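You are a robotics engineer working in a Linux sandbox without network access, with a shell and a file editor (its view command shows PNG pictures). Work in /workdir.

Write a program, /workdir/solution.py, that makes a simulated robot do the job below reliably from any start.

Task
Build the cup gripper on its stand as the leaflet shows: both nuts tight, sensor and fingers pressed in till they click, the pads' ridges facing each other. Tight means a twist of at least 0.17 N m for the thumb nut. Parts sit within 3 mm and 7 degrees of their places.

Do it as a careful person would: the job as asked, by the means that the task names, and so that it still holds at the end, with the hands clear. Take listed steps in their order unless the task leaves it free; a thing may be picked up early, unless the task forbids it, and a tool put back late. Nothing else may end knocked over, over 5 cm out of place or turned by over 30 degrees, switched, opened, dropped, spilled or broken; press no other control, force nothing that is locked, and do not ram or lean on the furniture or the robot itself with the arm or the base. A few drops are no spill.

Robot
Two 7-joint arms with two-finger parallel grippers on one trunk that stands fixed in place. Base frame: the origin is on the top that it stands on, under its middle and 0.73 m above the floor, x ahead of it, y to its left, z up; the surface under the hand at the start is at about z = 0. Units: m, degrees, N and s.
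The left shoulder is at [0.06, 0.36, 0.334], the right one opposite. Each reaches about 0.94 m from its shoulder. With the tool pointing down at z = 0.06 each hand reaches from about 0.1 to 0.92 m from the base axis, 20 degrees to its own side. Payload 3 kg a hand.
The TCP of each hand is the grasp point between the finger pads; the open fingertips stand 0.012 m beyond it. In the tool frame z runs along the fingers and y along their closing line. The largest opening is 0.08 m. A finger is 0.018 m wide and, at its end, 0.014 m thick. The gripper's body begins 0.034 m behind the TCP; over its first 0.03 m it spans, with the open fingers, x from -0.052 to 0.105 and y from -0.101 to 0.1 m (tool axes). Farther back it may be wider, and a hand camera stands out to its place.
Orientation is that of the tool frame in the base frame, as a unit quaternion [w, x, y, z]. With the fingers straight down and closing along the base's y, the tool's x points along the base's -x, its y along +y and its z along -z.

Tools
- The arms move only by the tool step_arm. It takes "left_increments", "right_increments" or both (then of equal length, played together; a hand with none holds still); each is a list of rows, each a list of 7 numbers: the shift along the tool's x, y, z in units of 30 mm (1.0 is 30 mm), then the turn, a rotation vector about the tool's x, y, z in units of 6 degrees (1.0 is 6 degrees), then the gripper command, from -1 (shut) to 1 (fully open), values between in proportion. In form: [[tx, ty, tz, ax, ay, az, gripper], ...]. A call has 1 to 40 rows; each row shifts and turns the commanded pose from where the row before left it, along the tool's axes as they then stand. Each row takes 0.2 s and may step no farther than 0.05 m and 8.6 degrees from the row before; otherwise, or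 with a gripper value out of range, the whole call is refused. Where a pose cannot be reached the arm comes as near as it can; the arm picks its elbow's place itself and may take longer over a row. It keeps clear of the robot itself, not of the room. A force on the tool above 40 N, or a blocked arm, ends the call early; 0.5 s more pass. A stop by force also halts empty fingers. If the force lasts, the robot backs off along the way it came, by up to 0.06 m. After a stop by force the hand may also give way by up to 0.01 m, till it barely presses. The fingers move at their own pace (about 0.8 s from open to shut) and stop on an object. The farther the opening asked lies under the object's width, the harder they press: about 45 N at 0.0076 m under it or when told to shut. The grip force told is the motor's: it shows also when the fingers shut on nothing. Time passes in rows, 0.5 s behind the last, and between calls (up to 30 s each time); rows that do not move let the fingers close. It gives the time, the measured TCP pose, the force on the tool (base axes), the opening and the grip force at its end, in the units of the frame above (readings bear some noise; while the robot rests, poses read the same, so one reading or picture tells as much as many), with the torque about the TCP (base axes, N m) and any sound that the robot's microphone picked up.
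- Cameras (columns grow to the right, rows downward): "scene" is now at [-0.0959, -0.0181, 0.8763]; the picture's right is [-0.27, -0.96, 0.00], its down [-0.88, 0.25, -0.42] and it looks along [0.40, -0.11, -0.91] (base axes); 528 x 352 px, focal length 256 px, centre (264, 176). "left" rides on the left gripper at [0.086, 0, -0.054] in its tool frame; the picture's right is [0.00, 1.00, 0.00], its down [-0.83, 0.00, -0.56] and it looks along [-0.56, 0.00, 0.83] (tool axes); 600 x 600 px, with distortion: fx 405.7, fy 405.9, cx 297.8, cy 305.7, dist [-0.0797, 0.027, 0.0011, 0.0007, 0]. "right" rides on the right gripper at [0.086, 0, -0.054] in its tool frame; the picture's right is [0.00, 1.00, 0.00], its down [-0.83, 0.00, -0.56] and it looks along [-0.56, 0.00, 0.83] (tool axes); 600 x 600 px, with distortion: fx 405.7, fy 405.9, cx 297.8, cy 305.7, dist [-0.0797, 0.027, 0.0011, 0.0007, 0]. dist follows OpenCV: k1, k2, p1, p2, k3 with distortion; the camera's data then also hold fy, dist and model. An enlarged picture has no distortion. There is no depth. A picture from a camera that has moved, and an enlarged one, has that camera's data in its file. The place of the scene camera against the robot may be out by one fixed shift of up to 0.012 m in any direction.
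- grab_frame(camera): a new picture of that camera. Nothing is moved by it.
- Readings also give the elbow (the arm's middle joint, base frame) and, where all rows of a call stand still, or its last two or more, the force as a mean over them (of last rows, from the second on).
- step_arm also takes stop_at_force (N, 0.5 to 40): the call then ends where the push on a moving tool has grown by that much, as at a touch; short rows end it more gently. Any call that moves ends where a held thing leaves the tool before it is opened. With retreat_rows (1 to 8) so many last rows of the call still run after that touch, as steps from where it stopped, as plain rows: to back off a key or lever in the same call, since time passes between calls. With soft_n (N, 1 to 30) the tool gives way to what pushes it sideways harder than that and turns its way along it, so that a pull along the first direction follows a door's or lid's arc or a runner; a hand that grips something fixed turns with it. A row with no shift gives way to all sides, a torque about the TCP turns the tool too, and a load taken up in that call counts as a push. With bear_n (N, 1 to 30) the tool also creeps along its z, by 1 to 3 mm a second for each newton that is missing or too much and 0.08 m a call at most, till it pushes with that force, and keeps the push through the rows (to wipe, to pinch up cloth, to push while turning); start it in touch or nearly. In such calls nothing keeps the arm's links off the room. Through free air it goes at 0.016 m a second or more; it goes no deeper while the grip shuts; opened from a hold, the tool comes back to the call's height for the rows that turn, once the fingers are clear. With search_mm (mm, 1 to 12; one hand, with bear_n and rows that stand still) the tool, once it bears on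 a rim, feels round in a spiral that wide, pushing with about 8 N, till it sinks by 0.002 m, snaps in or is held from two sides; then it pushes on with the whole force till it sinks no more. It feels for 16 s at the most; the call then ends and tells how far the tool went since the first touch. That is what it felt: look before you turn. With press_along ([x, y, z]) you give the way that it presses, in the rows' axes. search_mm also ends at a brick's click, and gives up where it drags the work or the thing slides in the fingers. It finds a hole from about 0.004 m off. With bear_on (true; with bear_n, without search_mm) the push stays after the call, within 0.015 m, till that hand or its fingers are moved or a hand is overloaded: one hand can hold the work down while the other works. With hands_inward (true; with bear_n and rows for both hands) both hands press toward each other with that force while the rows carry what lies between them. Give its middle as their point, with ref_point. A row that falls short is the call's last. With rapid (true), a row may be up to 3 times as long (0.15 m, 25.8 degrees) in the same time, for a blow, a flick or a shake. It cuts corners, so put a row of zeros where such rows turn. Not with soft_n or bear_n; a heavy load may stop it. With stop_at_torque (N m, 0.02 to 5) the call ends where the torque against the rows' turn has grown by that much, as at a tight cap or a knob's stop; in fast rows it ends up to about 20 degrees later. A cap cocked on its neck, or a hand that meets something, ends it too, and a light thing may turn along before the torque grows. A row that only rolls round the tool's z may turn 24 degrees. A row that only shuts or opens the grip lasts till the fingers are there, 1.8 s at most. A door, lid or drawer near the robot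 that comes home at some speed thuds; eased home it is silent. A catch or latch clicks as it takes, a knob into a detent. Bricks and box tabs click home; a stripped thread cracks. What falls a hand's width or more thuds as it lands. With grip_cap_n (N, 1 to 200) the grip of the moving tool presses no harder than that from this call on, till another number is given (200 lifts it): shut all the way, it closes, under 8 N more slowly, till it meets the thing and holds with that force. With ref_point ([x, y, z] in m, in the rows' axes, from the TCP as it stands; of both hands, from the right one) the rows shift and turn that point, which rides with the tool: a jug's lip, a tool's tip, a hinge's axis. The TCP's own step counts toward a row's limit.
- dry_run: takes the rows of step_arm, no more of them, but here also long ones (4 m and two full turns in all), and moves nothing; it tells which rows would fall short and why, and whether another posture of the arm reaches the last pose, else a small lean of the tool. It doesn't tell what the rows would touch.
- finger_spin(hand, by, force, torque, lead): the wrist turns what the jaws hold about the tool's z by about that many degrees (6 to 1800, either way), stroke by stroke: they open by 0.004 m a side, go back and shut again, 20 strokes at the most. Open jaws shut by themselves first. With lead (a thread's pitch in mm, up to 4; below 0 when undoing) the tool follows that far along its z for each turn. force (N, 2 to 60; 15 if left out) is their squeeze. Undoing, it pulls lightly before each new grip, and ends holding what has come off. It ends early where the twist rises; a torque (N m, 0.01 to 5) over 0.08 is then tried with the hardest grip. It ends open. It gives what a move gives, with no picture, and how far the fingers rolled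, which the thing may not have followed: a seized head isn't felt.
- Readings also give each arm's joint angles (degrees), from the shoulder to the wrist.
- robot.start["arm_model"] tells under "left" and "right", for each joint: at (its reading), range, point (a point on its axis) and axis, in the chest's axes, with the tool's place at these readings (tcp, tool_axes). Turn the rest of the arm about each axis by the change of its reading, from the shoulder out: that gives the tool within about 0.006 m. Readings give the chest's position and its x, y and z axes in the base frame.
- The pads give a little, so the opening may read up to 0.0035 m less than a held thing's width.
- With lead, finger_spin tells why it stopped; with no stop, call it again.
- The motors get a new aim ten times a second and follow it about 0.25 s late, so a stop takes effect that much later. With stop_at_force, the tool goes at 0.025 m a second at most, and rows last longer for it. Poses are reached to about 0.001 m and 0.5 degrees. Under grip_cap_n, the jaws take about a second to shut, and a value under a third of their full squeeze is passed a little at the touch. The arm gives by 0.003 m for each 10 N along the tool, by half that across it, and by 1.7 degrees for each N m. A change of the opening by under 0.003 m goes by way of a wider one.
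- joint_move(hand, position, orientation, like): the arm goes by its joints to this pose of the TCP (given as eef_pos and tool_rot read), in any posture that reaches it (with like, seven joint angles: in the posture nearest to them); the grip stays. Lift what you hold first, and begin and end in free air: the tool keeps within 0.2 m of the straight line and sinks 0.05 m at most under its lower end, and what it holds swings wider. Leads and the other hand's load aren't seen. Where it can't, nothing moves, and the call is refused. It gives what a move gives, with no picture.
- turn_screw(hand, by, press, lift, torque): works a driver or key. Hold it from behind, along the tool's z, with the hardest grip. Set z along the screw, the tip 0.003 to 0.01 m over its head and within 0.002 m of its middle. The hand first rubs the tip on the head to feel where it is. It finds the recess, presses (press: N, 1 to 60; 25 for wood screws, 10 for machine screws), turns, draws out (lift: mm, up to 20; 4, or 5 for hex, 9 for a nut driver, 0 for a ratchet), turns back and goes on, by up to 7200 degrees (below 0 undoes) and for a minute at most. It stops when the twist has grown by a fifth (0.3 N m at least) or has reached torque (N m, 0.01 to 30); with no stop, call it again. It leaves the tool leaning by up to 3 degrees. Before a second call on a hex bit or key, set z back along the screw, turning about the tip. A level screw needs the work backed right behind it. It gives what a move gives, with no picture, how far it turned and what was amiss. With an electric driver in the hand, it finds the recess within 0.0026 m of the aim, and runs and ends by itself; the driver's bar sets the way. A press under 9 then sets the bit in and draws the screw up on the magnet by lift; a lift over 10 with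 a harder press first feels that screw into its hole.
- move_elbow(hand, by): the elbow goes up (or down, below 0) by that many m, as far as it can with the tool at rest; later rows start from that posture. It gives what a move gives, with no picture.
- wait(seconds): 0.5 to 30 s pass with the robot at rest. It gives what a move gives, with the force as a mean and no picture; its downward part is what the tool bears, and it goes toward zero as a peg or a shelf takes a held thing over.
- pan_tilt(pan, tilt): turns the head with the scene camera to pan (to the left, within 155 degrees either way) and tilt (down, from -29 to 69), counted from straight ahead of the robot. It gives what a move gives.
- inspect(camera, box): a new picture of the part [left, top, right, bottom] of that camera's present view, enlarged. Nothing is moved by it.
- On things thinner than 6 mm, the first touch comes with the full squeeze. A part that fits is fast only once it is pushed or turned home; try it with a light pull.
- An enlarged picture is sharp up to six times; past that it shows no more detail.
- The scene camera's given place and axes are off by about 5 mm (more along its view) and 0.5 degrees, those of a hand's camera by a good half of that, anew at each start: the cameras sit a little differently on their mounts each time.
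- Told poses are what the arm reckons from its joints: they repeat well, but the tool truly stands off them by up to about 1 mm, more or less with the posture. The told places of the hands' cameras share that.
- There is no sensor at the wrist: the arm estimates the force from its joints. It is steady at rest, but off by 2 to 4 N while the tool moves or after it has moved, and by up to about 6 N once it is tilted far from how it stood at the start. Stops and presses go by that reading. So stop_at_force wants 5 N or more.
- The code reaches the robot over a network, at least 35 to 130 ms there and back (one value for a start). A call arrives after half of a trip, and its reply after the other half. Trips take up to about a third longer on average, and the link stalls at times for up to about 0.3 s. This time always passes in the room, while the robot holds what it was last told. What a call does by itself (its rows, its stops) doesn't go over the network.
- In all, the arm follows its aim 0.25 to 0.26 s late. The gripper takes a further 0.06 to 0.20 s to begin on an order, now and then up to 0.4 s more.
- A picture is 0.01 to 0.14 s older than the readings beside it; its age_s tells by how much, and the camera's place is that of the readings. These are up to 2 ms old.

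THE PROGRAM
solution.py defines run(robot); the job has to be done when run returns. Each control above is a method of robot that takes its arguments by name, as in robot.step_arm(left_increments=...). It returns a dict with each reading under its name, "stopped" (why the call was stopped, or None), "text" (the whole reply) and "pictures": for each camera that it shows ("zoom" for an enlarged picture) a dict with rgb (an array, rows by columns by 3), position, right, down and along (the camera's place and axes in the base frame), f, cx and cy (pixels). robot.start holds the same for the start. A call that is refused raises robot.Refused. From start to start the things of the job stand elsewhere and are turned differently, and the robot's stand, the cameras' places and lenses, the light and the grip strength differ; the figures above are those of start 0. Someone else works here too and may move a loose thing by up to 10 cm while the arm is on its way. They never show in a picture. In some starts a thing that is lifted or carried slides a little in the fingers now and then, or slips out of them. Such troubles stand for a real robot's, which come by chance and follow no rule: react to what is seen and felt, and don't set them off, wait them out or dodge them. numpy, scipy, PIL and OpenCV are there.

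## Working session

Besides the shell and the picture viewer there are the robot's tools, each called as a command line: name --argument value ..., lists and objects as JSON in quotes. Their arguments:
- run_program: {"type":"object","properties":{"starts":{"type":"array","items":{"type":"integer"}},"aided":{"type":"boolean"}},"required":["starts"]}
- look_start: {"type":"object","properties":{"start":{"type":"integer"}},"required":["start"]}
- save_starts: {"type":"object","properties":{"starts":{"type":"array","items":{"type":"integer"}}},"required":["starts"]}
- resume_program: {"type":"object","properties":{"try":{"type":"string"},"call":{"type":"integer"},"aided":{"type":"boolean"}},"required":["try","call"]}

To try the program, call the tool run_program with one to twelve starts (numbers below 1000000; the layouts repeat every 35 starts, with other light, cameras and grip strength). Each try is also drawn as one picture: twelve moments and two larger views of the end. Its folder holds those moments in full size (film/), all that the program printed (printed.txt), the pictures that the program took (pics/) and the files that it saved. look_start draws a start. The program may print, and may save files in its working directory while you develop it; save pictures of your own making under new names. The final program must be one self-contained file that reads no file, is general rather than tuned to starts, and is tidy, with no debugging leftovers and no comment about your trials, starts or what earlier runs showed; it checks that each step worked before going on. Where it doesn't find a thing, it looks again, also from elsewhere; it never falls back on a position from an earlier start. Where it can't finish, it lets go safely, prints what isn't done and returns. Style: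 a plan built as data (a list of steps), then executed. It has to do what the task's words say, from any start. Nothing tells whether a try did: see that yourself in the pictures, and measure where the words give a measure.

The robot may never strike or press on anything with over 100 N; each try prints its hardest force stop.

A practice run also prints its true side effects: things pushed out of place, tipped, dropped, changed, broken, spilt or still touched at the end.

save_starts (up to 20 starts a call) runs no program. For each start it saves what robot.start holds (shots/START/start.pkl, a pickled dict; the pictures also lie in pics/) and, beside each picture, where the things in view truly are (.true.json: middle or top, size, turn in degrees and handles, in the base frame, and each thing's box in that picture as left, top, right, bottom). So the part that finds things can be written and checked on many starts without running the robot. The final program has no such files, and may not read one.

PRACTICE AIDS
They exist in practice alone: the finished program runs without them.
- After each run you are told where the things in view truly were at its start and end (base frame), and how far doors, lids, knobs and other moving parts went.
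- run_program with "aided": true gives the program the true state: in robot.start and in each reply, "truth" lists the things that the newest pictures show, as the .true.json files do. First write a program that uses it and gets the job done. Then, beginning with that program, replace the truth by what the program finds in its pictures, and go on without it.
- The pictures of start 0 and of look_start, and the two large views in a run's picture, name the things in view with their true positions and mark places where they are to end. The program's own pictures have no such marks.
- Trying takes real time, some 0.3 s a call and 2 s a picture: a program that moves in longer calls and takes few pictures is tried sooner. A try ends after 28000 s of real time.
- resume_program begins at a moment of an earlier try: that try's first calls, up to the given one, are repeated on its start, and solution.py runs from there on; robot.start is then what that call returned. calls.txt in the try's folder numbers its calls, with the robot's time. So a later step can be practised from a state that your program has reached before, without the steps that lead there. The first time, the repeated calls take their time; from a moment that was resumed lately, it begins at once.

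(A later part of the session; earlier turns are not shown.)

```bash
cd /workdir && cat src/30* src/35* src/37*
```

```text
# ------------------------------------------------------------------ vision

def sample(image, pixels):
    """The image at sub-pixel places; zero outside of it."""
    flat = pixels.reshape(-1, 2).astype(np.float32)
    padded = np.zeros((-(-len(flat) // 1024) * 1024 or 1024, 2), np.float32)
    padded[:len(flat)] = flat
    values = cv2.remap(image, padded.reshape(-1, 1024, 2), None, cv2.INTER_LINEAR)
    return values.reshape(len(padded), -1)[:len(flat)].reshape(pixels.shape[:-1] + image.shape[2:])


class View:
    """An enlarged picture (free of distortion) and the frame of the camera that took it."""

    def __init__(self, picture, pose):
        self.rgb, self.pose = picture["rgb"], pose
        self.f, self.centre = picture["f"], np.array([picture["cx"], picture["cy"]]) - 0.5
        self.size = np.array(self.rgb.shape[1::-1])
        self.cache = {}

    @property
    def eye(self):
        return self.pose[:3, 3]

    def project(self, points):
        local = (points - self.eye) @ self.pose[:3, :3]
        return self.centre + self.f * local[..., :2] / np.maximum(local[..., 2:], 1.0)

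    def on_level(self, pixels, z):
        rays = np.c_[(pixels - self.centre) / self.f, np.ones(len(pixels))] @ self.pose[:3, :3].T
        return self.eye + rays * ((z - self.eye[2]) / np.minimum(rays[:, 2], -0.05))[:, None]

    def inside(self, pixels, margin=3):
        return np.all((pixels >= margin) & (pixels < self.size - 1 - margin), axis=-1)

    def scale(self, point):
        """Pixels to the millimetre at that point."""
        return self.f / max((point - self.eye) @ self.pose[:3, 2], 1.0)

    def tones(self, blur):
        """Logarithmic brightness, redness and blueness."""
        if ("tones", blur) not in self.cache:
            red, green, blue = cv2.split(np.log(cv2.GaussianBlur(self.rgb.astype(np.float32), (0, 0), blur) + 10))
            self.cache["tones", blur] = cv2.merge([(red + green + blue) / 3, red - green, blue - green])
        return self.cache["tones", blur]

    def tensor(self, blur):
        """Products of the colour gradient, scaled so that a step of one gives about one."""
        if ("tensor", blur) not in self.cache:
            tones = self.tones(blur) * np.float32([1, 2, 1.5]) * (2.5 * np.hypot(blur, 0.9) / 8)
            gx, gy = cv2.Sobel(tones, -1, 1, 0), cv2.Sobel(tones, -1, 0, 1)
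            self.cache["tensor", blur] = cv2.merge([np.sum(g, axis=2) for g in (gx * gx, gx * gy, gy * gy)])
        return self.cache["tensor", blur]

    def edge_map(self, blur):
        """Saturated edge strength, with the doubled angle of the edge's normal."""
        if ("edges", blur) not in self.cache:
            xx, xy, yy = cv2.split(self.tensor(blur))
            self.cache["edges", blur] = cv2.merge([xx - yy, 2 * xy]) / (xx + yy + EDGE_CONTRAST ** 2)[..., None]
        return self.cache["edges", blur]

    def outline(self, shape, pose, screens=()):
        """The shape's edges that show here: their points (shape's frame), pixels and normals."""
        points, tangents = shape.edges(apply(inv(pose), self.eye))
        world = apply(pose, points)
        pixels = self.project(world)
        way = unit(self.project(apply(pose, points + 0.1 * tangents)) - pixels)
        keep = self.inside(pixels) & ~hidden(world, self.eye, screens)
        return points[keep], pixels[keep], np.c_[way[:, 1], -way[:, 0]][keep]

    def support(self, pixels, normals, blur):
        """How well edges at these pixels are borne out, from -1 to 1."""
        doubled = np.stack([normals[:, 0] ** 2 - normals[:, 1] ** 2, 2 * normals[:, 0] * normals[:, 1]], axis=-1)
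        return np.sum(sample(self.edge_map(blur), pixels) * doubled, axis=-1)

    def nearest_edges(self, pixels, normals, reach):
        """For each pixel the way along its normal to the best edge within reach, and that edge's weight."""
        steps = np.arange(-np.ceil(reach) - 1, np.ceil(reach) + 1.1, 0.5)
        xx, xy, yy = np.moveaxis(sample(self.tensor(1.2), pixels[:, None] + normals[:, None] * steps[:, None]), 2, 0)
        nx, ny = normals[:, :1], normals[:, 1:]
        across = np.maximum(xx * nx * nx + 2 * xy * nx * ny + yy * ny * ny, 0)
        strength = np.sqrt(across)
        before, here, after = strength[:, :-2], strength[:, 1:-1], strength[:, 2:]
        trust = (across / (xx + yy + EDGE_CONTRAST ** 2))[:, 1:-1] ** 2 * ((here >= before) & (here > after))
        merit = trust * np.sqrt(here) * np.exp(-(steps[1:-1] / reach) ** 2)
        best = np.arange(len(pixels)), merit.argmax(axis=1)
        bend = np.minimum(before[best] - 2 * here[best] + after[best], -1e-9)
        return steps[1:-1][best[1]] + np.clip(0.25 * (before[best] - after[best]) / bend, -0.5, 0.5), trust[best]


def edge_score(view, shape, pose, screens=(), tolerance=0.4):
    """The share of the shape's edges that the picture shows within the tolerance."""
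    _, pixels, normals = view.outline(shape, pose, screens)
    if len(pixels) < 20:
        return 0.0
    reach = max(1.0, tolerance * view.scale(apply(pose, shape.middle)))
    way, trust = view.nearest_edges(pixels, normals, reach)
    return float(np.mean(np.sqrt(trust) * (abs(way) <= reach)))


def search(view, shape, poses, ways, reach, step, screens=(), keep=4):
    """Shifts each pose over a grid along two directions; gives the best (score, pose) pairs."""
    ticks = np.arange(-reach, reach + step / 2, step)
    shifts = np.stack(np.meshgrid(ticks, ticks), axis=-1).reshape(-1, 2) @ np.asarray(ways, float)
    blur = max(1.0, round(0.6 * step * view.scale(apply(poses[0], shape.middle)) * 2) / 2)
    found = []
    for pose in poses:
        points, _, normals = view.outline(shape, pose, screens)
        if len(points) >= 20:
            some = slice(None, None, 1 + len(points) // 220)
            pixels = view.project(apply(pose, points[some]) + shifts[:, None])
            scores = view.support(pixels, normals[some], blur).mean(axis=1)
            found.append((float(scores.max()), frame(shifts[scores.argmax()]) @ pose))
    return sorted(found, key=lambda each: -each[0])[:keep]


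def edge_equations(view, shape, pose, screens, reach):
    """Weighted linear equations for small twists of the shape and of the camera."""
    points, pixels, normals = view.outline(shape, pose, screens)
    if len(points) < 10:
        return np.zeros((0, 6)), np.zeros((0, 6)), np.zeros(0)
    reach = max(1.5, reach * view.scale(apply(pose, shape.middle)))
    way, trust = view.nearest_edges(pixels, normals, reach)
    trust = np.sqrt(trust / (1 + (2.5 * way / reach) ** 2)) * 2 / reach
    local = apply(inv(view.pose) @ pose, points)
    slope = np.c_[normals, -np.sum(normals * local[:, :2], axis=1) / local[:, 2]] * view.f / local[:, 2:]
    own = slope @ view.pose[:3, :3].T @ pose[:3, :3]
    of_shape = np.c_[own, np.radians(np.cross(points, own))]
    of_camera = -np.c_[slope, np.radians(np.cross(local, slope))]
    return of_shape * trust[:, None], of_camera * trust[:, None], way * trust


def fit(views, shape, pose, spread, reaches=(1.5, 1.0, 0.7, 0.5, 0.35, 0.35)):
    """Moves the pose till its edges meet those in the (view, screens) pairs.

    `spread` tells how far each of the six freedoms of the shape's frame may be off."""
    start, stiffness = pose, 1 / np.maximum(spread, 1e-4)
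    for reach in reaches:
        parts = [edge_equations(view, shape, pose, screens, reach) for view, screens in views]
        rows = np.vstack([0.3 * part[0] for part in parts] + [np.diag(stiffness)])
        values = np.concatenate([0.3 * part[2] for part in parts] + [stiffness * offset(pose, start)])
        pose = pose @ twist(np.linalg.lstsq(rows, values, rcond=None)[0])
    return pose


def fit_along(views, shape, pose, spread, travel):
    """Fits a shape that may have gone as far as `travel` along its x. Gives its pose and how well it shows."""
    def score(guess):
        return np.mean([edge_score(view, shape, guess, screens) for view, screens in views])

    def best(starts):
        return max((fit(views, shape, start, spread, (1, 0.7, 0.5, 0.35, 0.35)) for start in starts), key=score)

    found = best(pose @ level(x) for x in np.arange(-travel, travel + 0.1))
    if travel and score(found) < 0.6:
        found = best(pose @ level(offset(pose, found)[0], y) for y in (-1, 0, 1))
    return found, score(found)
# ---------------------------------------------------------- finding things

MAT_REDNESS = -0.26
FLAT = np.eye(3)[:2]
RAISED = 5.0
BALL = at_height(np.vstack([circle(radius) for radius in (1.2, 0.9, 0.6, 0.3, 0.05)]), 0)


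@dataclass(frozen=True)
class Looks:
    """Redness and blueness, brightness against the mat, and the turn after which a thing looks the same.

    `gain` makes up for edges that are too fine to show well."""
    chroma: tuple
    brightness: tuple = (-9, 9)
    period: float = 180
    gain: float = 1.0


GREY = (0, 0)
LOOKS = dict(
    stand=Looks(GREY), rail=Looks(GREY, (-9, 0)), holder=Looks((0.23, -0.34)), notebook=Looks(GREY, (-9, 0)),
    disc=Looks((-0.55, 0.5)), ring=Looks((-0.86, -0.5)), motor=Looks((0.85, 0)),
    cover=Looks(GREY, (-0.35, 9)), slide=Looks(GREY, (-0.45, 9), 360), finger=Looks(GREY, (-9, 0.3)),
    pad=Looks((0.68, -0.75), period=360), stop=Looks((0.18, -1.35)), nut=Looks((0.22, -0.9), period=0),
    pinion=Looks(GREY, (0.2, 9), 22.5, 1.5), sensor=Looks(GREY, (-0.6, 9), 0),
)
LYING = dict(sensor=[twist((0, 0, 7, 0, 90, 0))])
SAME_EITHER_WAY_UP = ("disc", "ring", "pinion", "stop", "cover")


def period_of(kind, pose):
    return 360 if is_tipped(pose) else LOOKS[kind].period


def turned_over(kind, pose):
    return pose @ twist((0, 0, 2 * SHAPES[kind].middle[2], 180, 0, 0))


def right_way_up(kind, pose):
    """The pose; turned over if it is upside down and that makes no difference to the part."""
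    return turned_over(kind, pose) if kind in SAME_EITHER_WAY_UP and pose[2, 2] < 0 else pose


@dataclass(eq=False)
class Thing:
    kind: str
    pose: np.ndarray
    score: float = 0.0

    @property
    def shape(self):
        return SHAPES[self.kind]

    @property
    def solid(self):
        return self.shape, self.pose

    @property
    def middle(self):
        return apply(self.pose, self.shape.middle)

    @property
    def corners(self):
        return apply(self.pose, self.shape.corners)

    @property
    def cloud(self):
        return apply(self.pose, self.shape.cloud)

    @property
    def bottom(self):
        return lowest(self.shape, self.pose)

    def seen_from(self, carrier):
        """The thing in the base frame, where its own pose is told in the frame of what carries it."""
        return Thing(self.kind, carrier @ self.pose, self.score)


def colours(view):
    """The view's tones, with the brightness told against the mat and the colour cast taken out."""
    if "colours" not in view.cache:
        tones = view.tones(1.0)
        mat = tones[(tones[..., 1] < -0.12) & (tones[..., 1] > -0.45) & (abs(tones[..., 2]) < 0.15)]
        usual = np.median(mat, axis=0) if len(mat) > tones.size / 30 else (4.7, MAT_REDNESS, 0)
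        view.cache["colours"] = tones - np.float32(usual) + np.float32((0, MAT_REDNESS, 0))
    return view.cache["colours"]


def likeness(view, looks):
    """For each pixel, from 0 to 1, how well it suits these looks. Glare may wash a colour out."""
    if looks not in view.cache:
        brightness, chroma = colours(view)[..., 0], colours(view)[..., 1:]
        own = np.float32(looks.chroma)
        strength = np.clip(chroma @ own / (own @ own + 1e-6), 0.5, 1.15)
        miss = norm(chroma - strength[..., None] * own, axis=2) / (0.13 + 0.06 * norm(own))
        lit = np.minimum(brightness - looks.brightness[0], looks.brightness[1] - brightness)
        view.cache[looks] = np.float32(np.clip(lit / 0.2 + 0.5, 0, 1) / (1 + miss ** 6))
    return view.cache[looks]


def footprint(shape, pose, cell):
    """A filter that answers 1 to the shape's outline seen from above with nothing like it around."""
    half = int(shape.radius / cell) + 5
    inner = np.zeros((2 * half + 1,) * 2, np.uint8)
    for solid in shape.solids:
        cells = (apply(pose, solid.corners)[:, 1::-1] / cell + half) * 16
        cv2.fillConvexPoly(inner, cv2.convexHull(np.int32(cells)), 1, shift=4)
    close, far = (cv2.dilate(inner, cv2.getStructuringElement(cv2.MORPH_ELLIPSE, (size, size)))
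                  for size in (3, 9 if cell < 3 else 7))
    core = cv2.erode(inner, np.ones((2, 2), np.uint8))
    return np.float32(core / core.sum() - 0.9 * (far - close) / (far - close).sum())


def turns(shape, period):
    """Yaws that lie close enough together for a coarse search."""
    return np.linspace(0, period, max(1, round(period * shape.radius / 450)), endpoint=False)


def blobs(view, kind, rest, bounds, count):
    """Poses within the bounds at which the picture has the thing's colour in about its outline."""
    shape, frame_of_view = SHAPES[kind], rectangle(0, view.size[0], 0, view.size[1])
    cell = np.clip(shape.radius / 12, 2, 5)
    centred = frame(-apply(rest, shape.middle) * (1, 1, 0)) @ rest
    height = np.median(apply(rest, shape.cloud)[:, 2]) * 1.3
    reach = view.on_level(frame_of_view, height)[:, :2]
    low, high = np.maximum(reach.min(axis=0), bounds[0]), np.minimum(reach.max(axis=0), bounds[1])
    if np.any(high < low + 10 * cell):
        return []
    xs, ys = (np.arange(low[i], high[i], cell) for i in (0, 1))
    pixels = view.project(np.stack(np.broadcast_arrays(xs[:, None], ys, height), axis=-1))
    plan = sample(likeness(view, LOOKS[kind]), pixels)
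    if plan.sum() < 10:
        return []
    yaws = turns(shape, period_of(kind, rest))
    answers = np.array([cv2.filter2D(plan, -1, footprint(shape, level(yaw=yaw) @ centred, cell), borderType=0)
                        for yaw in yaws])
    best, found = answers.max(axis=0), []
    while len(found) < count and best.max() > 0.42:
        i, j = np.unravel_index(best.argmax(), best.shape)
        found.append(level(xs[i], ys[j], 0, yaws[answers[:, i, j].argmax()]) @ centred)
        cv2.circle(best, (int(j), int(i)), int(0.5 * shape.radius / cell) + 3, 0, -1)
    return found


def turned(pose, shape, yaw):
    """The pose, turned about the upright through the shape's middle."""
    pivot = frame(apply(pose, shape.middle))
    return pivot @ level(yaw=yaw) @ inv(pivot) @ pose


def likely_yaws(shape, period):
    """Turns to try from a coarse guess: all round for a small thing, a few degrees for a long one."""
    fine = 80 / shape.radius
    if shape.radius < 50:
        return np.linspace(0, period, max(4, round(period / fine / 3)), endpoint=False) if period else [0]
    return np.add.outer(np.arange(0, period, 180), np.arange(-5, 6) * fine).ravel()


def pin_down(view, kind, pose, screens, reach, yaws=None):
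    """The thing where its edges fit best near that pose, with a score from 0 to 1."""
    shape, period = SHAPES[kind], period_of(kind, pose)
    nearby = apply(pose, shape.middle) + (shape.radius + reach) * BALL
    screens = [screen for screen in screens if hidden(nearby, view.eye, [screen]).any()]
    yaws = likely_yaws(shape, period) if yaws is None else yaws
    best, starts = Thing(kind, pose), [turned(pose, shape, yaw) for yaw in yaws]
    for _, guess in search(view, shape, starts, FLAT, reach, 1.4, screens, 1 + (period > 180)):
        guess = fit([(view, screens)], shape, guess, leeway(pose, 5, 0.5, 9 if period else 0), (2, 1.4, 1, 0.7, 0.5))
        score = rating(view, kind, guess, screens)
        if score > best.score:
            best = Thing(kind, guess, score)
    return best


def silhouette(view, shape, pose):
    mask = np.zeros(view.rgb.shape[:2], np.uint8)
    for solid in shape.solids:
        pixels = np.clip(view.project(apply(pose, solid.corners)), -5000, 5000)
        cv2.fillConvexPoly(mask, cv2.convexHull(np.int32(16 * pixels)), 1, shift=4)
    return mask


def distances_from(mask):
    return cv2.distanceTransform(1 - mask, cv2.DIST_L2, 3)


def showing(view, shape, pose, screens):
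    """The share of the shape that lies in the picture with nothing before it."""
    points = apply(pose, shape.cloud[::1 + len(shape.cloud) // 300])
    return np.mean(view.inside(view.project(points)) & ~hidden(points, view.eye, screens))


def rating(view, kind, pose, screens):
    """How well both the edges and the colour bear out a thing at this pose; 0 where too little of it shows."""
    shape, like = SHAPES[kind], likeness(view, LOOKS[kind])
    shown = showing(view, shape, pose, screens)
    if shown < 0.5:
        return 0.0
    away = distances_from(silhouette(view, shape, pose)) / view.scale(apply(pose, shape.middle))
    score = edge_score(view, shape, pose, screens, 0.5) * min(1.0, like[away == 0].mean() / 0.6) * (0.5 + 0.5 * shown)
    if lowest(shape, pose) < RAISED:
        on_mat = np.mean(colours(view)[(away > 2) & (away < 30), 1] < MAT_REDNESS / 2)
        score *= (1 - like[(away > 2) & (away < 7)].mean()) * min(1.0, on_mat / 0.3)
    return score * LOOKS[kind].gain


def is_gone(view, thing, screens):
    """Whether the picture shows the thing's place without the thing's colour on it."""
    if showing(view, *thing.solid, screens) < 0.8:
        return False
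    return likeness(view, LOOKS[thing.kind])[silhouette(view, *thing.solid) > 0].mean() < 0.25


def is_reversed(view, thing, screens):
    """Whether a pad shows its hole at the end that was taken for its top. Nothing else tells its ends apart."""
    over = turned_over(thing.kind, thing.pose)
    in_sight = unit(over[:3, 3] - view.eye) @ over[:3, 2] > 0.4
    return thing.kind == "pad" and in_sight and edge_score(view, PAD_MOUTH, over, screens, 1) > 0.8


def detect(view, kind, screens, bounds, count=4, rests=()):
    """Where the view may show things of this kind on the table, lying as they usually do or in one of those `rests`."""
    shape, found = SHAPES[kind], []
    for rest in rests or [np.eye(4)] + LYING.get(kind, []):
        guesses = [pose for pose in blobs(view, kind, rest, bounds, count + 4)
                   if not hidden(apply(pose, [shape.middle]), view.eye, screens)[0]]
        found += [pin_down(view, kind, pose, screens, 7 + shape.radius / 15) for pose in guesses[:count]]
    return found


def detect_perched_sensor(view, supports, screens):
    """Where the view may show the sensor standing on another thing. Its dark red lens gives it away."""
    brightness, redness, blueness = cv2.split(colours(view))
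    lenses = np.uint8((redness > 0.25) & (abs(blueness) < 0.25) & (brightness < -0.3))
    _, _, stats, centres = cv2.connectedComponentsWithStats(lenses)
    found = []
    for support in supports:
        areas = stats[:, cv2.CC_STAT_AREA] / view.scale(support.middle) ** 2
        tops = apply(support.pose, support.shape.tops(4))
        for z in np.unique(np.round(tops[:, 2])):
            there = tops[abs(tops[:, 2] - z) < 0.6, :2]
            for x, y, _ in view.on_level(centres[(areas > 6) & (areas < 70)], z + SHAPES["sensor"].high[2]):
                if norm(there - (x, y), axis=1).min() < 7:
                    found.append(pin_down(view, "sensor", level(x, y, z), screens, 2))
    return found


def weight(thing):
    """A large thing is less likely to be seen by chance than a small one with the same score."""
    return thing.score * (1 + thing.shape.radius / 100)


def without_rivals(view, things):
    """Of things of one colour that claim the same pixels, only the best."""
    kept = {}
    for thing in sorted(things, key=weight, reverse=True):
        mask = silhouette(view, *thing.solid)
        if not any(np.sum(mask & taken) > 0.35 * min(mask.sum(), taken.sum()) for other, taken in kept.items()
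                   if norm(np.subtract(LOOKS[other.kind].chroma, LOOKS[thing.kind].chroma)) < 0.5):
            kept[thing] = mask
    return list(kept)


def detect_leaflet(view, screens):
    """The leaflet stands like a tent at the far side of the table, and faces the robot."""
    shape, ridge_level = SHAPES["leaflet"], frame(axes=np.roll(np.eye(3), 1, axis=0))
    poses = [level(660, y, 0, yaw) @ ridge_level for y in (-240, 0, 240) for yaw in range(-106, -73, 4)]
    found = []
    for _, pose in search(view, shape, poses, FLAT, 132, 6, screens):
        pose = fit([(view, screens)], shape, pose, (20, 2, 20, 0, 9, 0), (14, 10, 7, 5, 4, 3))
        found.append(Thing("leaflet", pose, edge_score(view, shape, pose, screens, 4)))
    return max(found, key=lambda thing: thing.score, default=Thing("leaflet", np.eye(4)))
# ------------------------------------------------- finding a part that fell

HIGHEST_REST = 135.0
FREE = (4, 4, 4, 12, 12, 12)
STEEP = [SHAPES["leaflet"], *TRUNK.values()]


def novelty(view, kind, screens):
    """Two masks: what looks like that kind though no known thing explains it, and where the part may be at all."""
    like = likeness(view, LOOKS[kind]) > 0.5
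    novel, covered = like.copy(), np.zeros_like(like)
    for body, pose in screens:
        for solid in body.solids:
            mask = silhouette(view, Body([solid]), pose)
            covered |= mask > 0
            if mask.any() and (body in STEEP or like[mask > 0].mean() > 0.3):
                novel &= cv2.dilate(mask, np.ones((5, 5))) == 0
    return cv2.morphologyEx(np.uint8(novel), cv2.MORPH_OPEN, np.ones((3, 3))), np.uint8(covered | like)


def suspects(view, kind, screens, bounds):
    """What may be a stray part of that kind: how well its size suits, and the line of sight to it (two points)."""
    _, _, stats, centres = cv2.connectedComponentsWithStats(novelty(view, kind, screens)[0])
    found, ends = [], [view.on_level(centres[1:], z) for z in (0, HIGHEST_REST)]
    for area, foot, head in zip(stats[1:, cv2.CC_STAT_AREA], *ends):
        size = area / (1.1 * SHAPES[kind].radius * view.scale(foot)) ** 2
        if 0.12 < size < 5 and within(foot, bounds):
            found.append((min(size, 1 / size), np.array([foot, head])))
    view.cache.clear()
    return found


def plumb_line(thing):
    return np.array([(*thing.middle[:2], z) for z in (0, HIGHEST_REST)])


def cross(a, b):
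    """Whether two lines of sight meet."""
    return norm(np.linspace(*a, 30) - np.linspace(*b, 30), axis=1).min() < 15


def attraction(view, kind, screens, point):
    """A map that is 1 on what is novel and 1/2 where the part may hide, and that slopes away from both."""
    novel, possible = (distances_from(mask) / view.scale(point) for mask in novelty(view, kind, screens))
    return np.maximum(1 / (1 + np.minimum(novel, 1e4) / 4), 0.5 / (1 + np.minimum(possible, 1e4) / 4))


def covering_poses(views, kind, sight, count=24):
    """Poses near the line of sight in which the part covers what is novel in all the (view, screens) pairs."""
    shape, chance = SHAPES[kind], np.random.default_rng(0)
    points = chance.choice(shape.cloud, 60) - shape.middle
    maps = [(view, attraction(view, kind, screens, sight[0])) for view, screens in views]

    def merit(states):
        world = states[:, None, :3] + points @ Rotation.from_rotvec(states[:, 3:]).inv().as_matrix()
        return (np.mean([sample(values, view.project(world)).mean(axis=1) for view, values in maps], axis=0)
                + 0.03 * np.minimum(world[..., 2].min(axis=1), 0))

    places = np.linspace(*sight, 4000) + chance.normal(0, shape.radius / 4, (4000, 3))
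    states = np.c_[places, Rotation.random(4000, chance).as_rotvec()]
    merits = merit(states)
    for stride in np.geomspace(0.5, 0.02, 70):
        trials = states + stride * chance.normal(size=states.shape) * np.repeat((shape.radius / 2, 1), 3)
        gains = merit(trials) - merits
        states[gains > 0], merits = trials[gains > 0], merits + np.maximum(gains, 0)
        best = np.argsort(-merits)[:max(150, int(0.88 * len(merits)))]
        states, merits = states[best], merits[best]
    poses = []
    for state in states:
        pose = right_way_up(kind, frame(state[:3], rotation(np.degrees(state[3:]))) @ frame(-shape.middle))
        if len(poses) < count and not any(near(pose, other, 4, 12) for other in poses):
            poses.append(pose)
    return poses


@functools.lru_cache
def all_rests(kind):
    """The ways in which a part can lie on the table."""
    shape, found = SHAPES[kind], {}
    period = 1 if isinstance(shape.solids[0], Cylinder) else LOOKS[kind].period
    for x, y, z, _ in ConvexHull(shape.corners).equations:
        pose = aligning((x, y, z), (0, 0, -1))
        pose = lifted(pose, -lowest(shape, pose))
        corners, centre = apply(pose, shape.corners), apply(pose, shape.cloud.mean(axis=0))
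        feet = cv2.convexHull(np.float32(corners[corners[:, 2] < 0.3, :2]))
        if cv2.pointPolygonTest(feet, centre[:2], True) > 0 and not (kind in SAME_EITHER_WAY_UP and z > 0.5):
            found.setdefault((round(z, 1), round(np.degrees(np.arctan2(y, x))) % period * (abs(z) < 0.999)), pose)
    return list(found.values())


def grounded(shape, pose):
    """The pose, set flat on the table if it is all but so."""
    middle = frame(apply(pose, shape.middle))
    flat = middle @ aligning(pose[:3, :3] @ np.round(pose[2, :3]), (0, 0, 1)) @ inv(middle) @ pose
    flat = lifted(flat, -lowest(shape, flat))
    return flat if abs(apply(flat, shape.corners) - apply(pose, shape.corners)).max() < 2 else pose


def locate(views, kind, sight, guesses):
    """The part, lying in any way, near the line of sight or at one of the guessed poses; with a score from 0 to 1."""
    shape = SHAPES[kind]

    def fitted(pose):
        pose = grounded(shape, fit(views, shape, pose, FREE, (3, 2.5, 2, 1.5, 1, 0.7, 0.5, 0.5)))
        return Thing(kind, pose, np.mean(sorted(rating(view, kind, pose, screens) for view, screens in views)[-2:]))

    def score(pose):
        return sum(edge_score(view, shape, pose, screens, 1) for view, screens in views)

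    bounds = sight[0, :2] + (2 * shape.radius + 80) * np.array([[-1], [1]])
    flat = [thing.pose for view, screens in views for thing in detect(view, kind, screens, bounds, 1, all_rests(kind))]
    best = max(map(fitted, covering_poses(views, kind, sight) + guesses + flat), key=weight)
    spun = max((best.pose @ level(yaw=yaw) for yaw in range(0, 360, 4)), key=score)
    return max(best, fitted(spun), key=weight)
```

```bash
cd /workdir && cat src/40* src/50* src/55*
```

```text
# -------------------------------------------------------------------- arms

POINTING_DOWN = np.diag([-1.0, 1.0, -1.0, 1.0])
FULL_OPENING = 80.0
FINGERTIP = 12.0
PAD = 18.0
RELEASE = 5.0
ROW_UNITS = (30, 30, 30, 6, 6, 6)
MOST_ROWS = 40
JOINT_MARGINS = (6, 6, 6, 3, 6, 6, 8)


class Setback(Exception):
    """Something did not go as planned. `stray` is a part that may no longer be where it was thought to be."""

    def __init__(self, text, stray=None):
        super().__init__(text)
        self.stray = stray


class NoWay(Setback):
    """A hand cannot get to a pose or a part. It has not set out."""


def hand_pose(x, y, z, yaw, tilt=0.0):
    """The tool pointing down. Its camera looks along `yaw`, and more steeply with `tilt`."""
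    return level(x, y, z, yaw) @ POINTING_DOWN @ twist((0, 0, 0, 0, tilt, 0))


@functools.lru_cache
def jaws(opening):
    """The fingers and the palm, in the tool's frame."""
    return Body([box(half_x, half_y, top, tip, y=side * (opening / 2 + half_y)) for side in (-1, 1)
                 for half_x, half_y, top, tip in ((9, 7.25, -6, FINGERTIP), (11, 10.5, -34, -6))]
                + [box(21, 103, -100, -34)])


@functools.lru_cache
def whole_hand(opening):
    """The jaws with the box behind them, the camera and the wrist."""
    return Body(jaws(opening).solids + [box(17, 21, -80, -33, x=-37), box(44, 24, -100, -40, x=65),
                                        Prism(circle(75, corners=12), -300, -100)])


def backed(tool, distance):
    """The tool's pose, drawn back along its fingers."""
    return tool @ level(z=-distance)


def line(start, goal, stride=40.0):
    """Poses along a straight line, without the start."""
    step = offset(start, goal)
    count = int(np.ceil(max(norm(step[:3]) / stride, norm(step[3:]) / 7.5, 1e-6)))
    return [start @ twist(step * (i + 1) / count) for i in range(count)]


def camera_frame(picture):
    axes = np.c_[picture["right"], picture["down"], picture["along"]]
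    return frame(1000 * np.asarray(picture["position"]), Rotation.from_matrix(axes).as_matrix())


class Chain:
    """The joints of one arm."""

    def __init__(self, model, chest):
        self.rest, self.range = np.array(model["at"]), np.array(model["range"])
        self.points = 1000 * (np.array(model["point"]) + chest)
        self.axes = unit(np.array(model["axis"]))
        self.tool = frame(1000 * (np.array(model["tcp"]) + chest), np.array(model["tool_axes"]).T)
        self.base = self.points[0, :2]

    def forward(self, joints):
        """The tool's frame, and a point and the direction of each joint's axis."""
        turn, shift, points, axes = np.eye(3), np.zeros(3), [], []
        for point, axis, angle in zip(self.points, self.axes, joints - self.rest):
            points.append(turn @ point + shift)
            axes.append(turn @ axis)
            turn = turn @ rotation(axis * angle)
            shift = points[-1] - turn @ point
        return frame(shift, turn) @ self.tool, np.array(points), np.array(axes)

    def links(self, joints):
        """Roomy (body, pose) pairs round the upper arm, the forearm and the hand."""
        tool, points, _ = self.forward(joints)
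        pairs = []
        for a, b, radius in ((points[1], points[3], 115), (points[3], points[5], 100), (points[5], points[6], 75)):
            link = Body([Prism(circle(radius, corners=8), -80, norm(b - a) + 80)])
            pairs.append((link, frame(a) @ aligning((0, 0, 1), b - a)))
        return pairs + [(whole_hand(FULL_OPENING), tool)]

    def bearing(self, pose):
        x, y = pose[:2, 3] - self.base
        return np.degrees(np.arctan2(y, x))

    def solve(self, pose, like=None):
        """Joint angles for the pose: like the given ones, or else with the elbow as upright as can be. Or None."""
        if like is not None:
            return self.converge(pose, like, 0)
        sense, bearing, middle = np.sign(self.axes[0, 2]), self.bearing(pose), self.range[6].mean()
        roll = -sense * wrap(np.degrees(np.arctan2(-pose[0, 1], pose[1, 1])) - bearing)
        return self.converge(pose, np.array([sense * bearing, 10, 0, 135, 0, 35, middle + wrap(roll - middle)]), 6)

    def converge(self, pose, joints, upright_turns):
        low, high = (self.range + np.outer(JOINT_MARGINS, (1, -1))).T
        joints = np.clip(joints, low, high)
        for turn in range(30):
            tool, points, axes = self.forward(joints)
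            error = np.r_[(pose[:3, 3] - tool[:3, 3]) / 300, cv2.Rodrigues(pose[:3, :3] @ tool[:3, :3].T)[0][:, 0]]
            if turn >= upright_turns and norm(error) < 1e-3:
                return joints
            jacobian = np.r_[np.cross(axes, tool[:3, 3] - points).T / 300, axes.T]
            wish = np.eye(7)[2] * -0.5 * np.radians(joints[2]) * (turn < upright_turns)
            for _ in range(2):
                inverse = jacobian.T @ inv(jacobian @ jacobian.T + 1e-3 * np.eye(6))
                step = np.degrees(inverse @ error + wish - inverse @ jacobian @ wish)
                stuck = ((joints <= low) & (step < 0)) | ((joints >= high) & (step > 0))
                if not stuck.any():
                    break
                jacobian = jacobian * ~stuck
            joints = np.clip(joints + step * min(1.0, 20 / max(abs(step).max(), 1e-6)), low, high)
        return None


class Arm:
    """One arm with its gripper and camera. `aim` is the pose that it was last told to take.

    Each arm is a little off in its own way, so each keeps the pose at which it has found the `stand`.
    `shunned` holds the poses that it has lately failed to take."""

    def __init__(self, robot, name):
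        self.robot, self.name = robot, name
        self.chain = Chain(robot.start["arm_model"][name], np.array(robot.start["chest position"]))
        self.side = 1 if name == "left" else -1
        self.lens, self.clicked = robot.start["pictures"][name], False
        self.read(robot.start)
        self.aim, self.opening, self.load, self.still = self.pose, FULL_OPENING, None, True
        self.stand, self.shunned = None, []
        self.mount = inv(self.pose) @ camera_frame(self.lens)
        self.parking = level(*self.chain.base, 0, 60 * self.side) @ hand_pose(420, 0, 380, 0)

    def read(self, reply):
        w, x, y, z = reply[self.name + "_tool_rot"]
        self.pose = frame(1000 * np.array(reply[self.name + "_eef_pos"]), Rotation.from_quat([x, y, z, w]).as_matrix())
        self.width = 1000 * reply[self.name + "_width"]
        self.joints = np.array(reply[self.name + "_joint angles"])
        self.force = np.array(reply[self.name + "_contact_force"])
        self.clicked |= any(sound in str(reply.get("heard")) for sound in ("snap", "click"))
        self.text = reply["text"]  # dev
        self.reply = reply  # dev
        return reply

    def call(self, control, **arguments):
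        try:
            reply = getattr(self.robot, control)(**arguments)
        except self.robot.Refused as refusal:
            raise Setback(f"the robot refused: {refusal}") from refusal
        self.still = control == "wait"
        return self.read(reply)

    def rows(self, poses):
        grip = float(np.clip(2 * self.opening / FULL_OPENING - 1, -1, 1))
        steps = [offset(a, b) / ROW_UNITS for a, b in zip([self.aim] + poses, poses)]
        return {self.name + "_increments": [[*step.tolist(), grip] for step in steps]}

    def play(self, poses, **options):
        """Steps through the poses, one row each. Tells whether it got to the last one.

        Rows only add up, so `aim` is drawn toward where the hand arrives in free air, lest it drift."""
        for first in range(0, len(poses), MOST_ROWS):
            some = poses[first:first + MOST_ROWS]
            stopped = self.call("step_arm", **self.rows(some), **options)["stopped"]
            error = offset(some[-1], self.pose)
            if stopped or norm(error[:3]) > 12 or norm(error[3:]) > 5:
                trace("   stop", self.name, (stopped or self.text[:200])[:110], error)  # dev
                self.aim = self.pose
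                return False
            moved, self.aim = norm(some[-1][:3, 3] - self.aim[:3, 3]), some[-1]
            trace("   # err", self.name, round(moved), self.pose[:3, 3] - self.aim[:3, 3], self.force)  # dev
            if moved > 5 and norm(self.force) < 4.5:
                self.aim = frame(0.4 * (self.pose[:3, 3] - self.aim[:3, 3])) @ self.aim
        return True

    def bear_down(self, force, **options):
        """Presses straight down with that force, and eases off."""
        down = (-self.aim[2, :3]).tolist()
        self.call("step_arm", **self.rows([self.aim] * 8), bear_n=force, press_along=down, **options)
        trace("   bore", force, self.pose[:3, 3] - self.aim[:3, 3], self.force, self.text.split("time:")[0][:300])  # dev
        self.aim = self.pose

    def move(self, *goals, stride=40.0, **options):
        poses = [self.aim]
        for goal in goals:
            poses += line(poses[-1], goal, stride)
        return self.play(poses[1:], **options)

    def follow(self, path):
        """Moves along closely spaced poses in rows of full length."""
        kept = [self.aim]
        for pose, after in zip(path, path[1:]):
            if len(line(kept[-1], after)) > 1:
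                kept.append(pose)
        return self.move(*kept[1:], path[-1])

    def can_follow(self, path):
        """Whether the robot finds that it can take the path without touching itself."""
        some = [path[int(i)] for i in np.linspace(0, len(path) - 1, min(len(path), MOST_ROWS))]
        try:
            text = self.robot.dry_run(**self.rows(some))["text"]
        except self.robot.Refused:
            trace("   refused", sys.exc_info()[1])  # dev
            return False
        if "every row is in reach" not in text: trace("   dry", text[:400])  # dev
        return "every row is in reach" in text

    def settle(self, goal):
        """Goes to a pose nearby, and takes out some of the miss if friction leaves a large one."""
        if not self.move(goal, stride=10, stop_at_force=12):
            return False
        trace("   miss", self.pose[:3, 3] - goal[:3, 3])  # dev
        return abs(self.pose[2, 3] - goal[2, 3]) < 2 and (gap(self.pose, goal) < 0.6 or self.move(goal))

    def back_off(self):
        """Draws the open fingers back from what is between them, slowly at first."""
        self.move(backed(self.aim, 15), stride=4)
        self.move(backed(self.aim, 50), stride=20)

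    def roll(self, centre, angle):
        """Moves the hand's axis onto that of `centre`, and rolls it to that angle from it."""
        now = yaw_of(inv(centre) @ self.aim)
        angles = np.linspace(now, angle, 1 + int(np.ceil(abs(angle - now) / 23)))
        return self.play([centre @ level(yaw=each) for each in angles])

    def feels_twist(self, torque):
        """Turns what is between the jaws clockwise a little. Tells whether it took that twist."""
        stopped = self.call("finger_spin", hand=self.name, by=50, force=60, torque=torque, lead=THREAD_PITCH)["stopped"]
        self.aim, self.opening = self.pose, self.width
        trace("  spin", stopped, self.reply.get("fingers rolled"))  # dev
        return "rose to the torque" in str(stopped)

    def set_opening(self, opening, **options):
        self.opening = float(np.clip(opening, 0, FULL_OPENING))
        return self.play([self.aim], **options)

    def jump(self, pose):
        """Goes through free air by the joints. Tells whether it got there."""
        joints = self.chain.solve(pose)
        if joints is None:
            return False
        x, y, z, w = Rotation.from_matrix(pose[:3, :3]).as_quat().tolist()
        try:
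            self.call("joint_move", hand=self.name, position=(pose[:3, 3] / 1000).tolist(),
                      orientation=[w, x, y, z], like=joints.tolist())
        except Setback:
            return False
        arrived = norm(offset(pose, self.pose)) < 4
        self.aim = pose if arrived else self.pose
        return arrived

    def straighten(self):
        """Raises the elbow again, which sags aside on long ways. The tool stays where it is."""
        for _ in range(3):
            if abs(self.joints[2]) > 30:
                self.call("move_elbow", hand=self.name, by=0.3)
        if abs(self.joints[2]) > 60 and self.aim[2, 3] > 300 and not self.load:
            self.jump(self.aim)
        trace("   # joints", self.name, self.joints)  # dev

    def vantage(self, point, turn, tilt, distance):
        """The tool's pose from which the camera looks at the point, turned that far from the arm's own bearing."""
        tool = hand_pose(0, 0, 0, self.chain.bearing(frame(point)) + turn, tilt)
        return frame(point - apply(tool @ self.mount, (0, 0, distance))) @ tool

    def picture(self, corners):
        """An enlarged picture of that part of the hand camera's view, taken at rest."""
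        if not self.still:
            self.call("wait", seconds=0.5)
        reply = self.robot.inspect(camera=self.name, box=[int(round(corner)) for corner in corners])
        return View(reply["pictures"]["zoom"], self.pose @ self.mount)

    def look(self, points, margin=6.0):
        """An enlarged picture that holds the points."""
        local = apply(inv(self.pose @ self.mount), points)
        flat = local[:, :2] / np.maximum(local[:, 2:], 20)
        squared = np.minimum(np.sum(flat ** 2, axis=1, keepdims=True), 1.5)
        bent = flat * (1 + self.lens["dist"][0] * squared + self.lens["dist"][1] * squared ** 2)
        pixels = self.lens["f"] * bent + (self.lens["cx"], self.lens["cy"])
        size = self.lens["rgb"].shape[0]
        low, high = np.clip(pixels.min(axis=0), 0, size), np.clip(pixels.max(axis=0), 0, size)
        half = np.clip((high - low).max() / 2 + margin * self.lens["f"] / max(local[:, 2].mean(), 20), 50, size / 2)
        middle = np.clip((low + high) / 2, half, size - half)
        return self.picture(np.r_[middle - half, middle + half])

    def still_holds(self):
        return bool(self.load) and self.opening == 0 and self.width > self.load.grip.width - 5

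    def screens(self):
        """What of the hand and its load may hide things from its camera."""
        return [(jaws(round(self.width)), self.pose)] + ([self.load.seen_from(self.pose).solid] if self.load else [])
# ------------------------------------------------------------ keeping clear

PLENTY = 12.0
MARGINS = dict(leaflet=5.0, notebook=3.0)
LOOSE_MARGIN = 1.5
ROBOT_MARGIN = 6.0
CELL = 20.0


class Obstacles:
    """Points to keep clear of, each with the margin that it wants, and the x of the wall."""

    def __init__(self, arm, loose, fixed, wall):
        clouds = [(thing.cloud, MARGINS.get(thing.kind, LOOSE_MARGIN)) for thing in loose]
        clouds += [(thing.cloud, 0.0) for thing in fixed] + [(TRUNK[arm.name].cloud, ROBOT_MARGIN)]
        self.points = np.vstack([points for points, _ in clouds])
        self.margins = np.concatenate([np.full(len(points), margin) for points, margin in clouds])
        self.tree, self.wall = cKDTree(self.points), wall
        cells = np.round(self.points / CELL)
        _, firsts, self.cell_of = np.unique(cells @ (1e6, 1e3, 1), return_index=True, return_inverse=True)
        self.cells = cells[firsts] * CELL

    def room(self, *solids):
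        """How far the (body, pose) pairs stay beyond all margins, up to PLENTY."""
        least, reach = PLENTY, PLENTY + ROBOT_MARGIN + CELL
        for body, pose in solids:
            back = inv(pose)
            cells = apply(back, self.cells)
            close = (abs(cells - body.middle) > body.high - body.middle + reach) @ np.ones(3) == 0
            close[close] = body.distance(cells[close]) < reach
            if close.any():
                some = np.flatnonzero(close[self.cell_of])
                least = min(least, (body.distance(apply(back, self.points[some])) - self.margins[some]).min())
        return least

    def hand_room(self, tool, opening, load=None):
        """The room round the hand and its load; below zero too where the hand would touch the table or the wall."""
        hand = whole_hand(round(opening))
        corners = apply(tool, hand.corners)
        if corners[:, 2].min() < 1.5 or corners[:, 0].max() > self.wall:
            return -1.0
        return self.room((hand, tool), *([load.seen_from(tool).solid] if load else []))

    def forearm_room(self, points):
        """The room round the arm from its elbow to its wrist, given the points of its joints."""
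        return self.tree.query(np.linspace(points[3], points[5], 8))[0].min() - 62
# --------------------------------------------------------------- the table

LIKELY = 0.22
SURE = 0.42
EXAMINED = 2.0
ROUND_THE_STAND = np.array([(-430.0, -640.0), (450.0, 640.0)])
SOCKETS = [level(x, 0, 12) for x in (-62, 62)]
RUNS = collections.defaultdict(int, slide=7, finger=7, pad=7)


def overlap(a, b):
    """Whether two things would stand in each other."""
    if norm(a.middle - b.middle) > a.shape.radius + b.shape.radius or abs(a.bottom - b.bottom) > RAISED:
        return False
    small, large = sorted((a, b), key=lambda thing: thing.shape.radius)
    if not (is_flat(a.pose) and is_flat(b.pose)):
        return np.mean(large.shape.distance(apply(inv(large.pose), small.cloud)) < 0.5) > 0.25
    points = np.float32(small.cloud[::5, :2])
    outlines = [cv2.convexHull(np.float32(apply(large.pose, solid.corners)[:, :2])) for solid in large.shape.solids]
    covered = [any(cv2.pointPolygonTest(outline, point, True) > -1 for outline in outlines) for point in points]
    return np.mean(covered) > 0.25


@dataclass(eq=False)
class Built(Thing):
    """A part on the stand: where it was seen and where it belongs, both in the stand's frame."""
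    seat: np.ndarray = field(default_factory=level)


def is_seated(kind, seat, pose):
    along = np.clip(offset(seat, pose)[0], -RUNS[kind], RUNS[kind])
    return near(seat @ level(along), pose, 2.5, 5)


class Table:
    """What is known of the things on the table. `expected` counts the loose things of each kind that must be there.

    The slides run freely along the rail, and with them the parts that they carry: RUNS tells how far."""

    def __init__(self, steps):
        self.steps = {step.kind: step for step in steps}
        self.expected = collections.Counter({step.kind: len(step.seats) for step in steps}, holder=1, notebook=1)
        self.loose, self.leaflet, self.stand = [], None, level(350)
        self.built = [Built("stand", level())]

    @property
    def assembly(self):
        return [thing.seen_from(self.stand) for thing in self.built]

    @property
    def bounds(self):
        """The least and the greatest x and y of the table's top."""
        return self.stand[:2, 3] + ROUND_THE_STAND

    @property
    def firm(self):
        """The stand with those parts on it that cannot run, in the stand's frame."""
        return Group([thing.solid for thing in self.built if not RUNS[thing.kind]])

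    def of_kind(self, kind):
        return sorted((thing for thing in self.loose if thing.kind == kind), key=lambda thing: -thing.score)

    def all_found(self, kind):
        return sum(thing.score > SURE for thing in self.of_kind(kind)) >= self.expected[kind]

    def open_seats(self, step):
        return [seat for seat in step.seats
                if not any(thing.kind == step.kind and gap(thing.seat, seat) < 5 for thing in self.built)]

    def berths(self, kind):
        """The places other than the table that are made for a part of that kind."""
        step = self.steps[kind]
        sockets = [holder.pose @ socket for holder in self.of_kind("holder") for socket in SOCKETS if kind == "finger"]
        return sockets + [self.stand @ seat for seat in self.open_seats(step) + (step.via.seats if step.via else [])]

    def can_rest(self, part):
        """Whether a part could lie so: on the table or on something else, and in nothing."""
        def distances(thing):
            return thing.shape.distance(apply(inv(thing.pose), part.cloud))

        borne = part.bottom < RAISED or any(distances(thing).min() < 4 for thing in self.loose + self.assembly)
        return (borne and within(part.middle, self.bounds) and np.mean(distances(self.leaflet) < 0) < 0.05
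                and not any(overlap(part, thing) for thing in self.loose if thing.score > SURE))

    def add_built(self, kind, seat, pose):
        """Counts a part as built, given the pose in the stand's frame at which it was seen."""
        x, y, _, _, _, yaw = offset(seat, pose)
        self.built.append(Built(kind, seat @ level(x, y, 0, yaw), seat=seat))
        self.expected[kind] -= 1
        self.note_run(self.built[-1], pose)

    def note_run(self, part, pose):
        """Where a part that can run was seen along the rail, there its slide is, with all that it carries."""
        for thing in self.built:
            if RUNS[part.kind] and RUNS[thing.kind] and gap(thing.seat, part.seat) < 5:
                thing.pose[0, 3] = pose[0, 3]

    def obstacles(self, arm, but=(), more=()):
        return Obstacles(arm, [thing for thing in self.loose if thing not in but] + [self.leaflet],
                         self.assembly + list(more), self.bounds[1, 0])

    def screens(self, arm):
        """What is sure to be there and may hide things from the arm's camera."""
        return arm.screens() + [thing.solid for thing in self.assembly + [self.leaflet]] + [(TRUNK[arm.name], level())]

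    def known(self, arm):
        """The screens, and the loose things that were seen well."""
        return self.screens(arm) + [thing.solid for thing in self.loose if thing.score > SURE]

    def take_in(self, view, screens, kinds=None):
        """Brings the loose things up to date from a picture."""
        kinds = kinds or set(+self.expected)
        found = without_rivals(view, [thing for kind in sorted(kinds - {"finger"})
                                      for thing in detect(view, kind, screens, self.bounds)
                                      if thing.score > LIKELY and within(thing.middle, self.bounds)])
        found += [pin_down(view, "finger", holder.pose @ socket, screens, 2, (0,))
                  for holder in found if holder.kind == "holder" for socket in SOCKETS]
        self.merge(found, [thing for thing in self.loose if not is_gone(view, thing, screens)])
        if "sensor" in kinds and not self.all_found("sensor"):
            supports = [thing for thing in self.loose if thing.shape.radius > 25] + self.assembly[:1]
            self.merge(detect_perched_sensor(view, supports, screens), self.loose)

    def merge(self, found, known):
        """Keeps the best of what was just found and what was known, and no doubtful things beyond those expected."""
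        self.loose = []
        for thing in sorted(found + known, key=lambda thing: -weight(thing) * (1.4 if thing in found else 1)):
            if thing.score > LIKELY and not any(overlap(thing, other) for other in self.loose):
                self.loose.append(thing)
        self.loose = [thing for thing in self.loose if thing.score > SURE or not self.all_found(thing.kind)]
```

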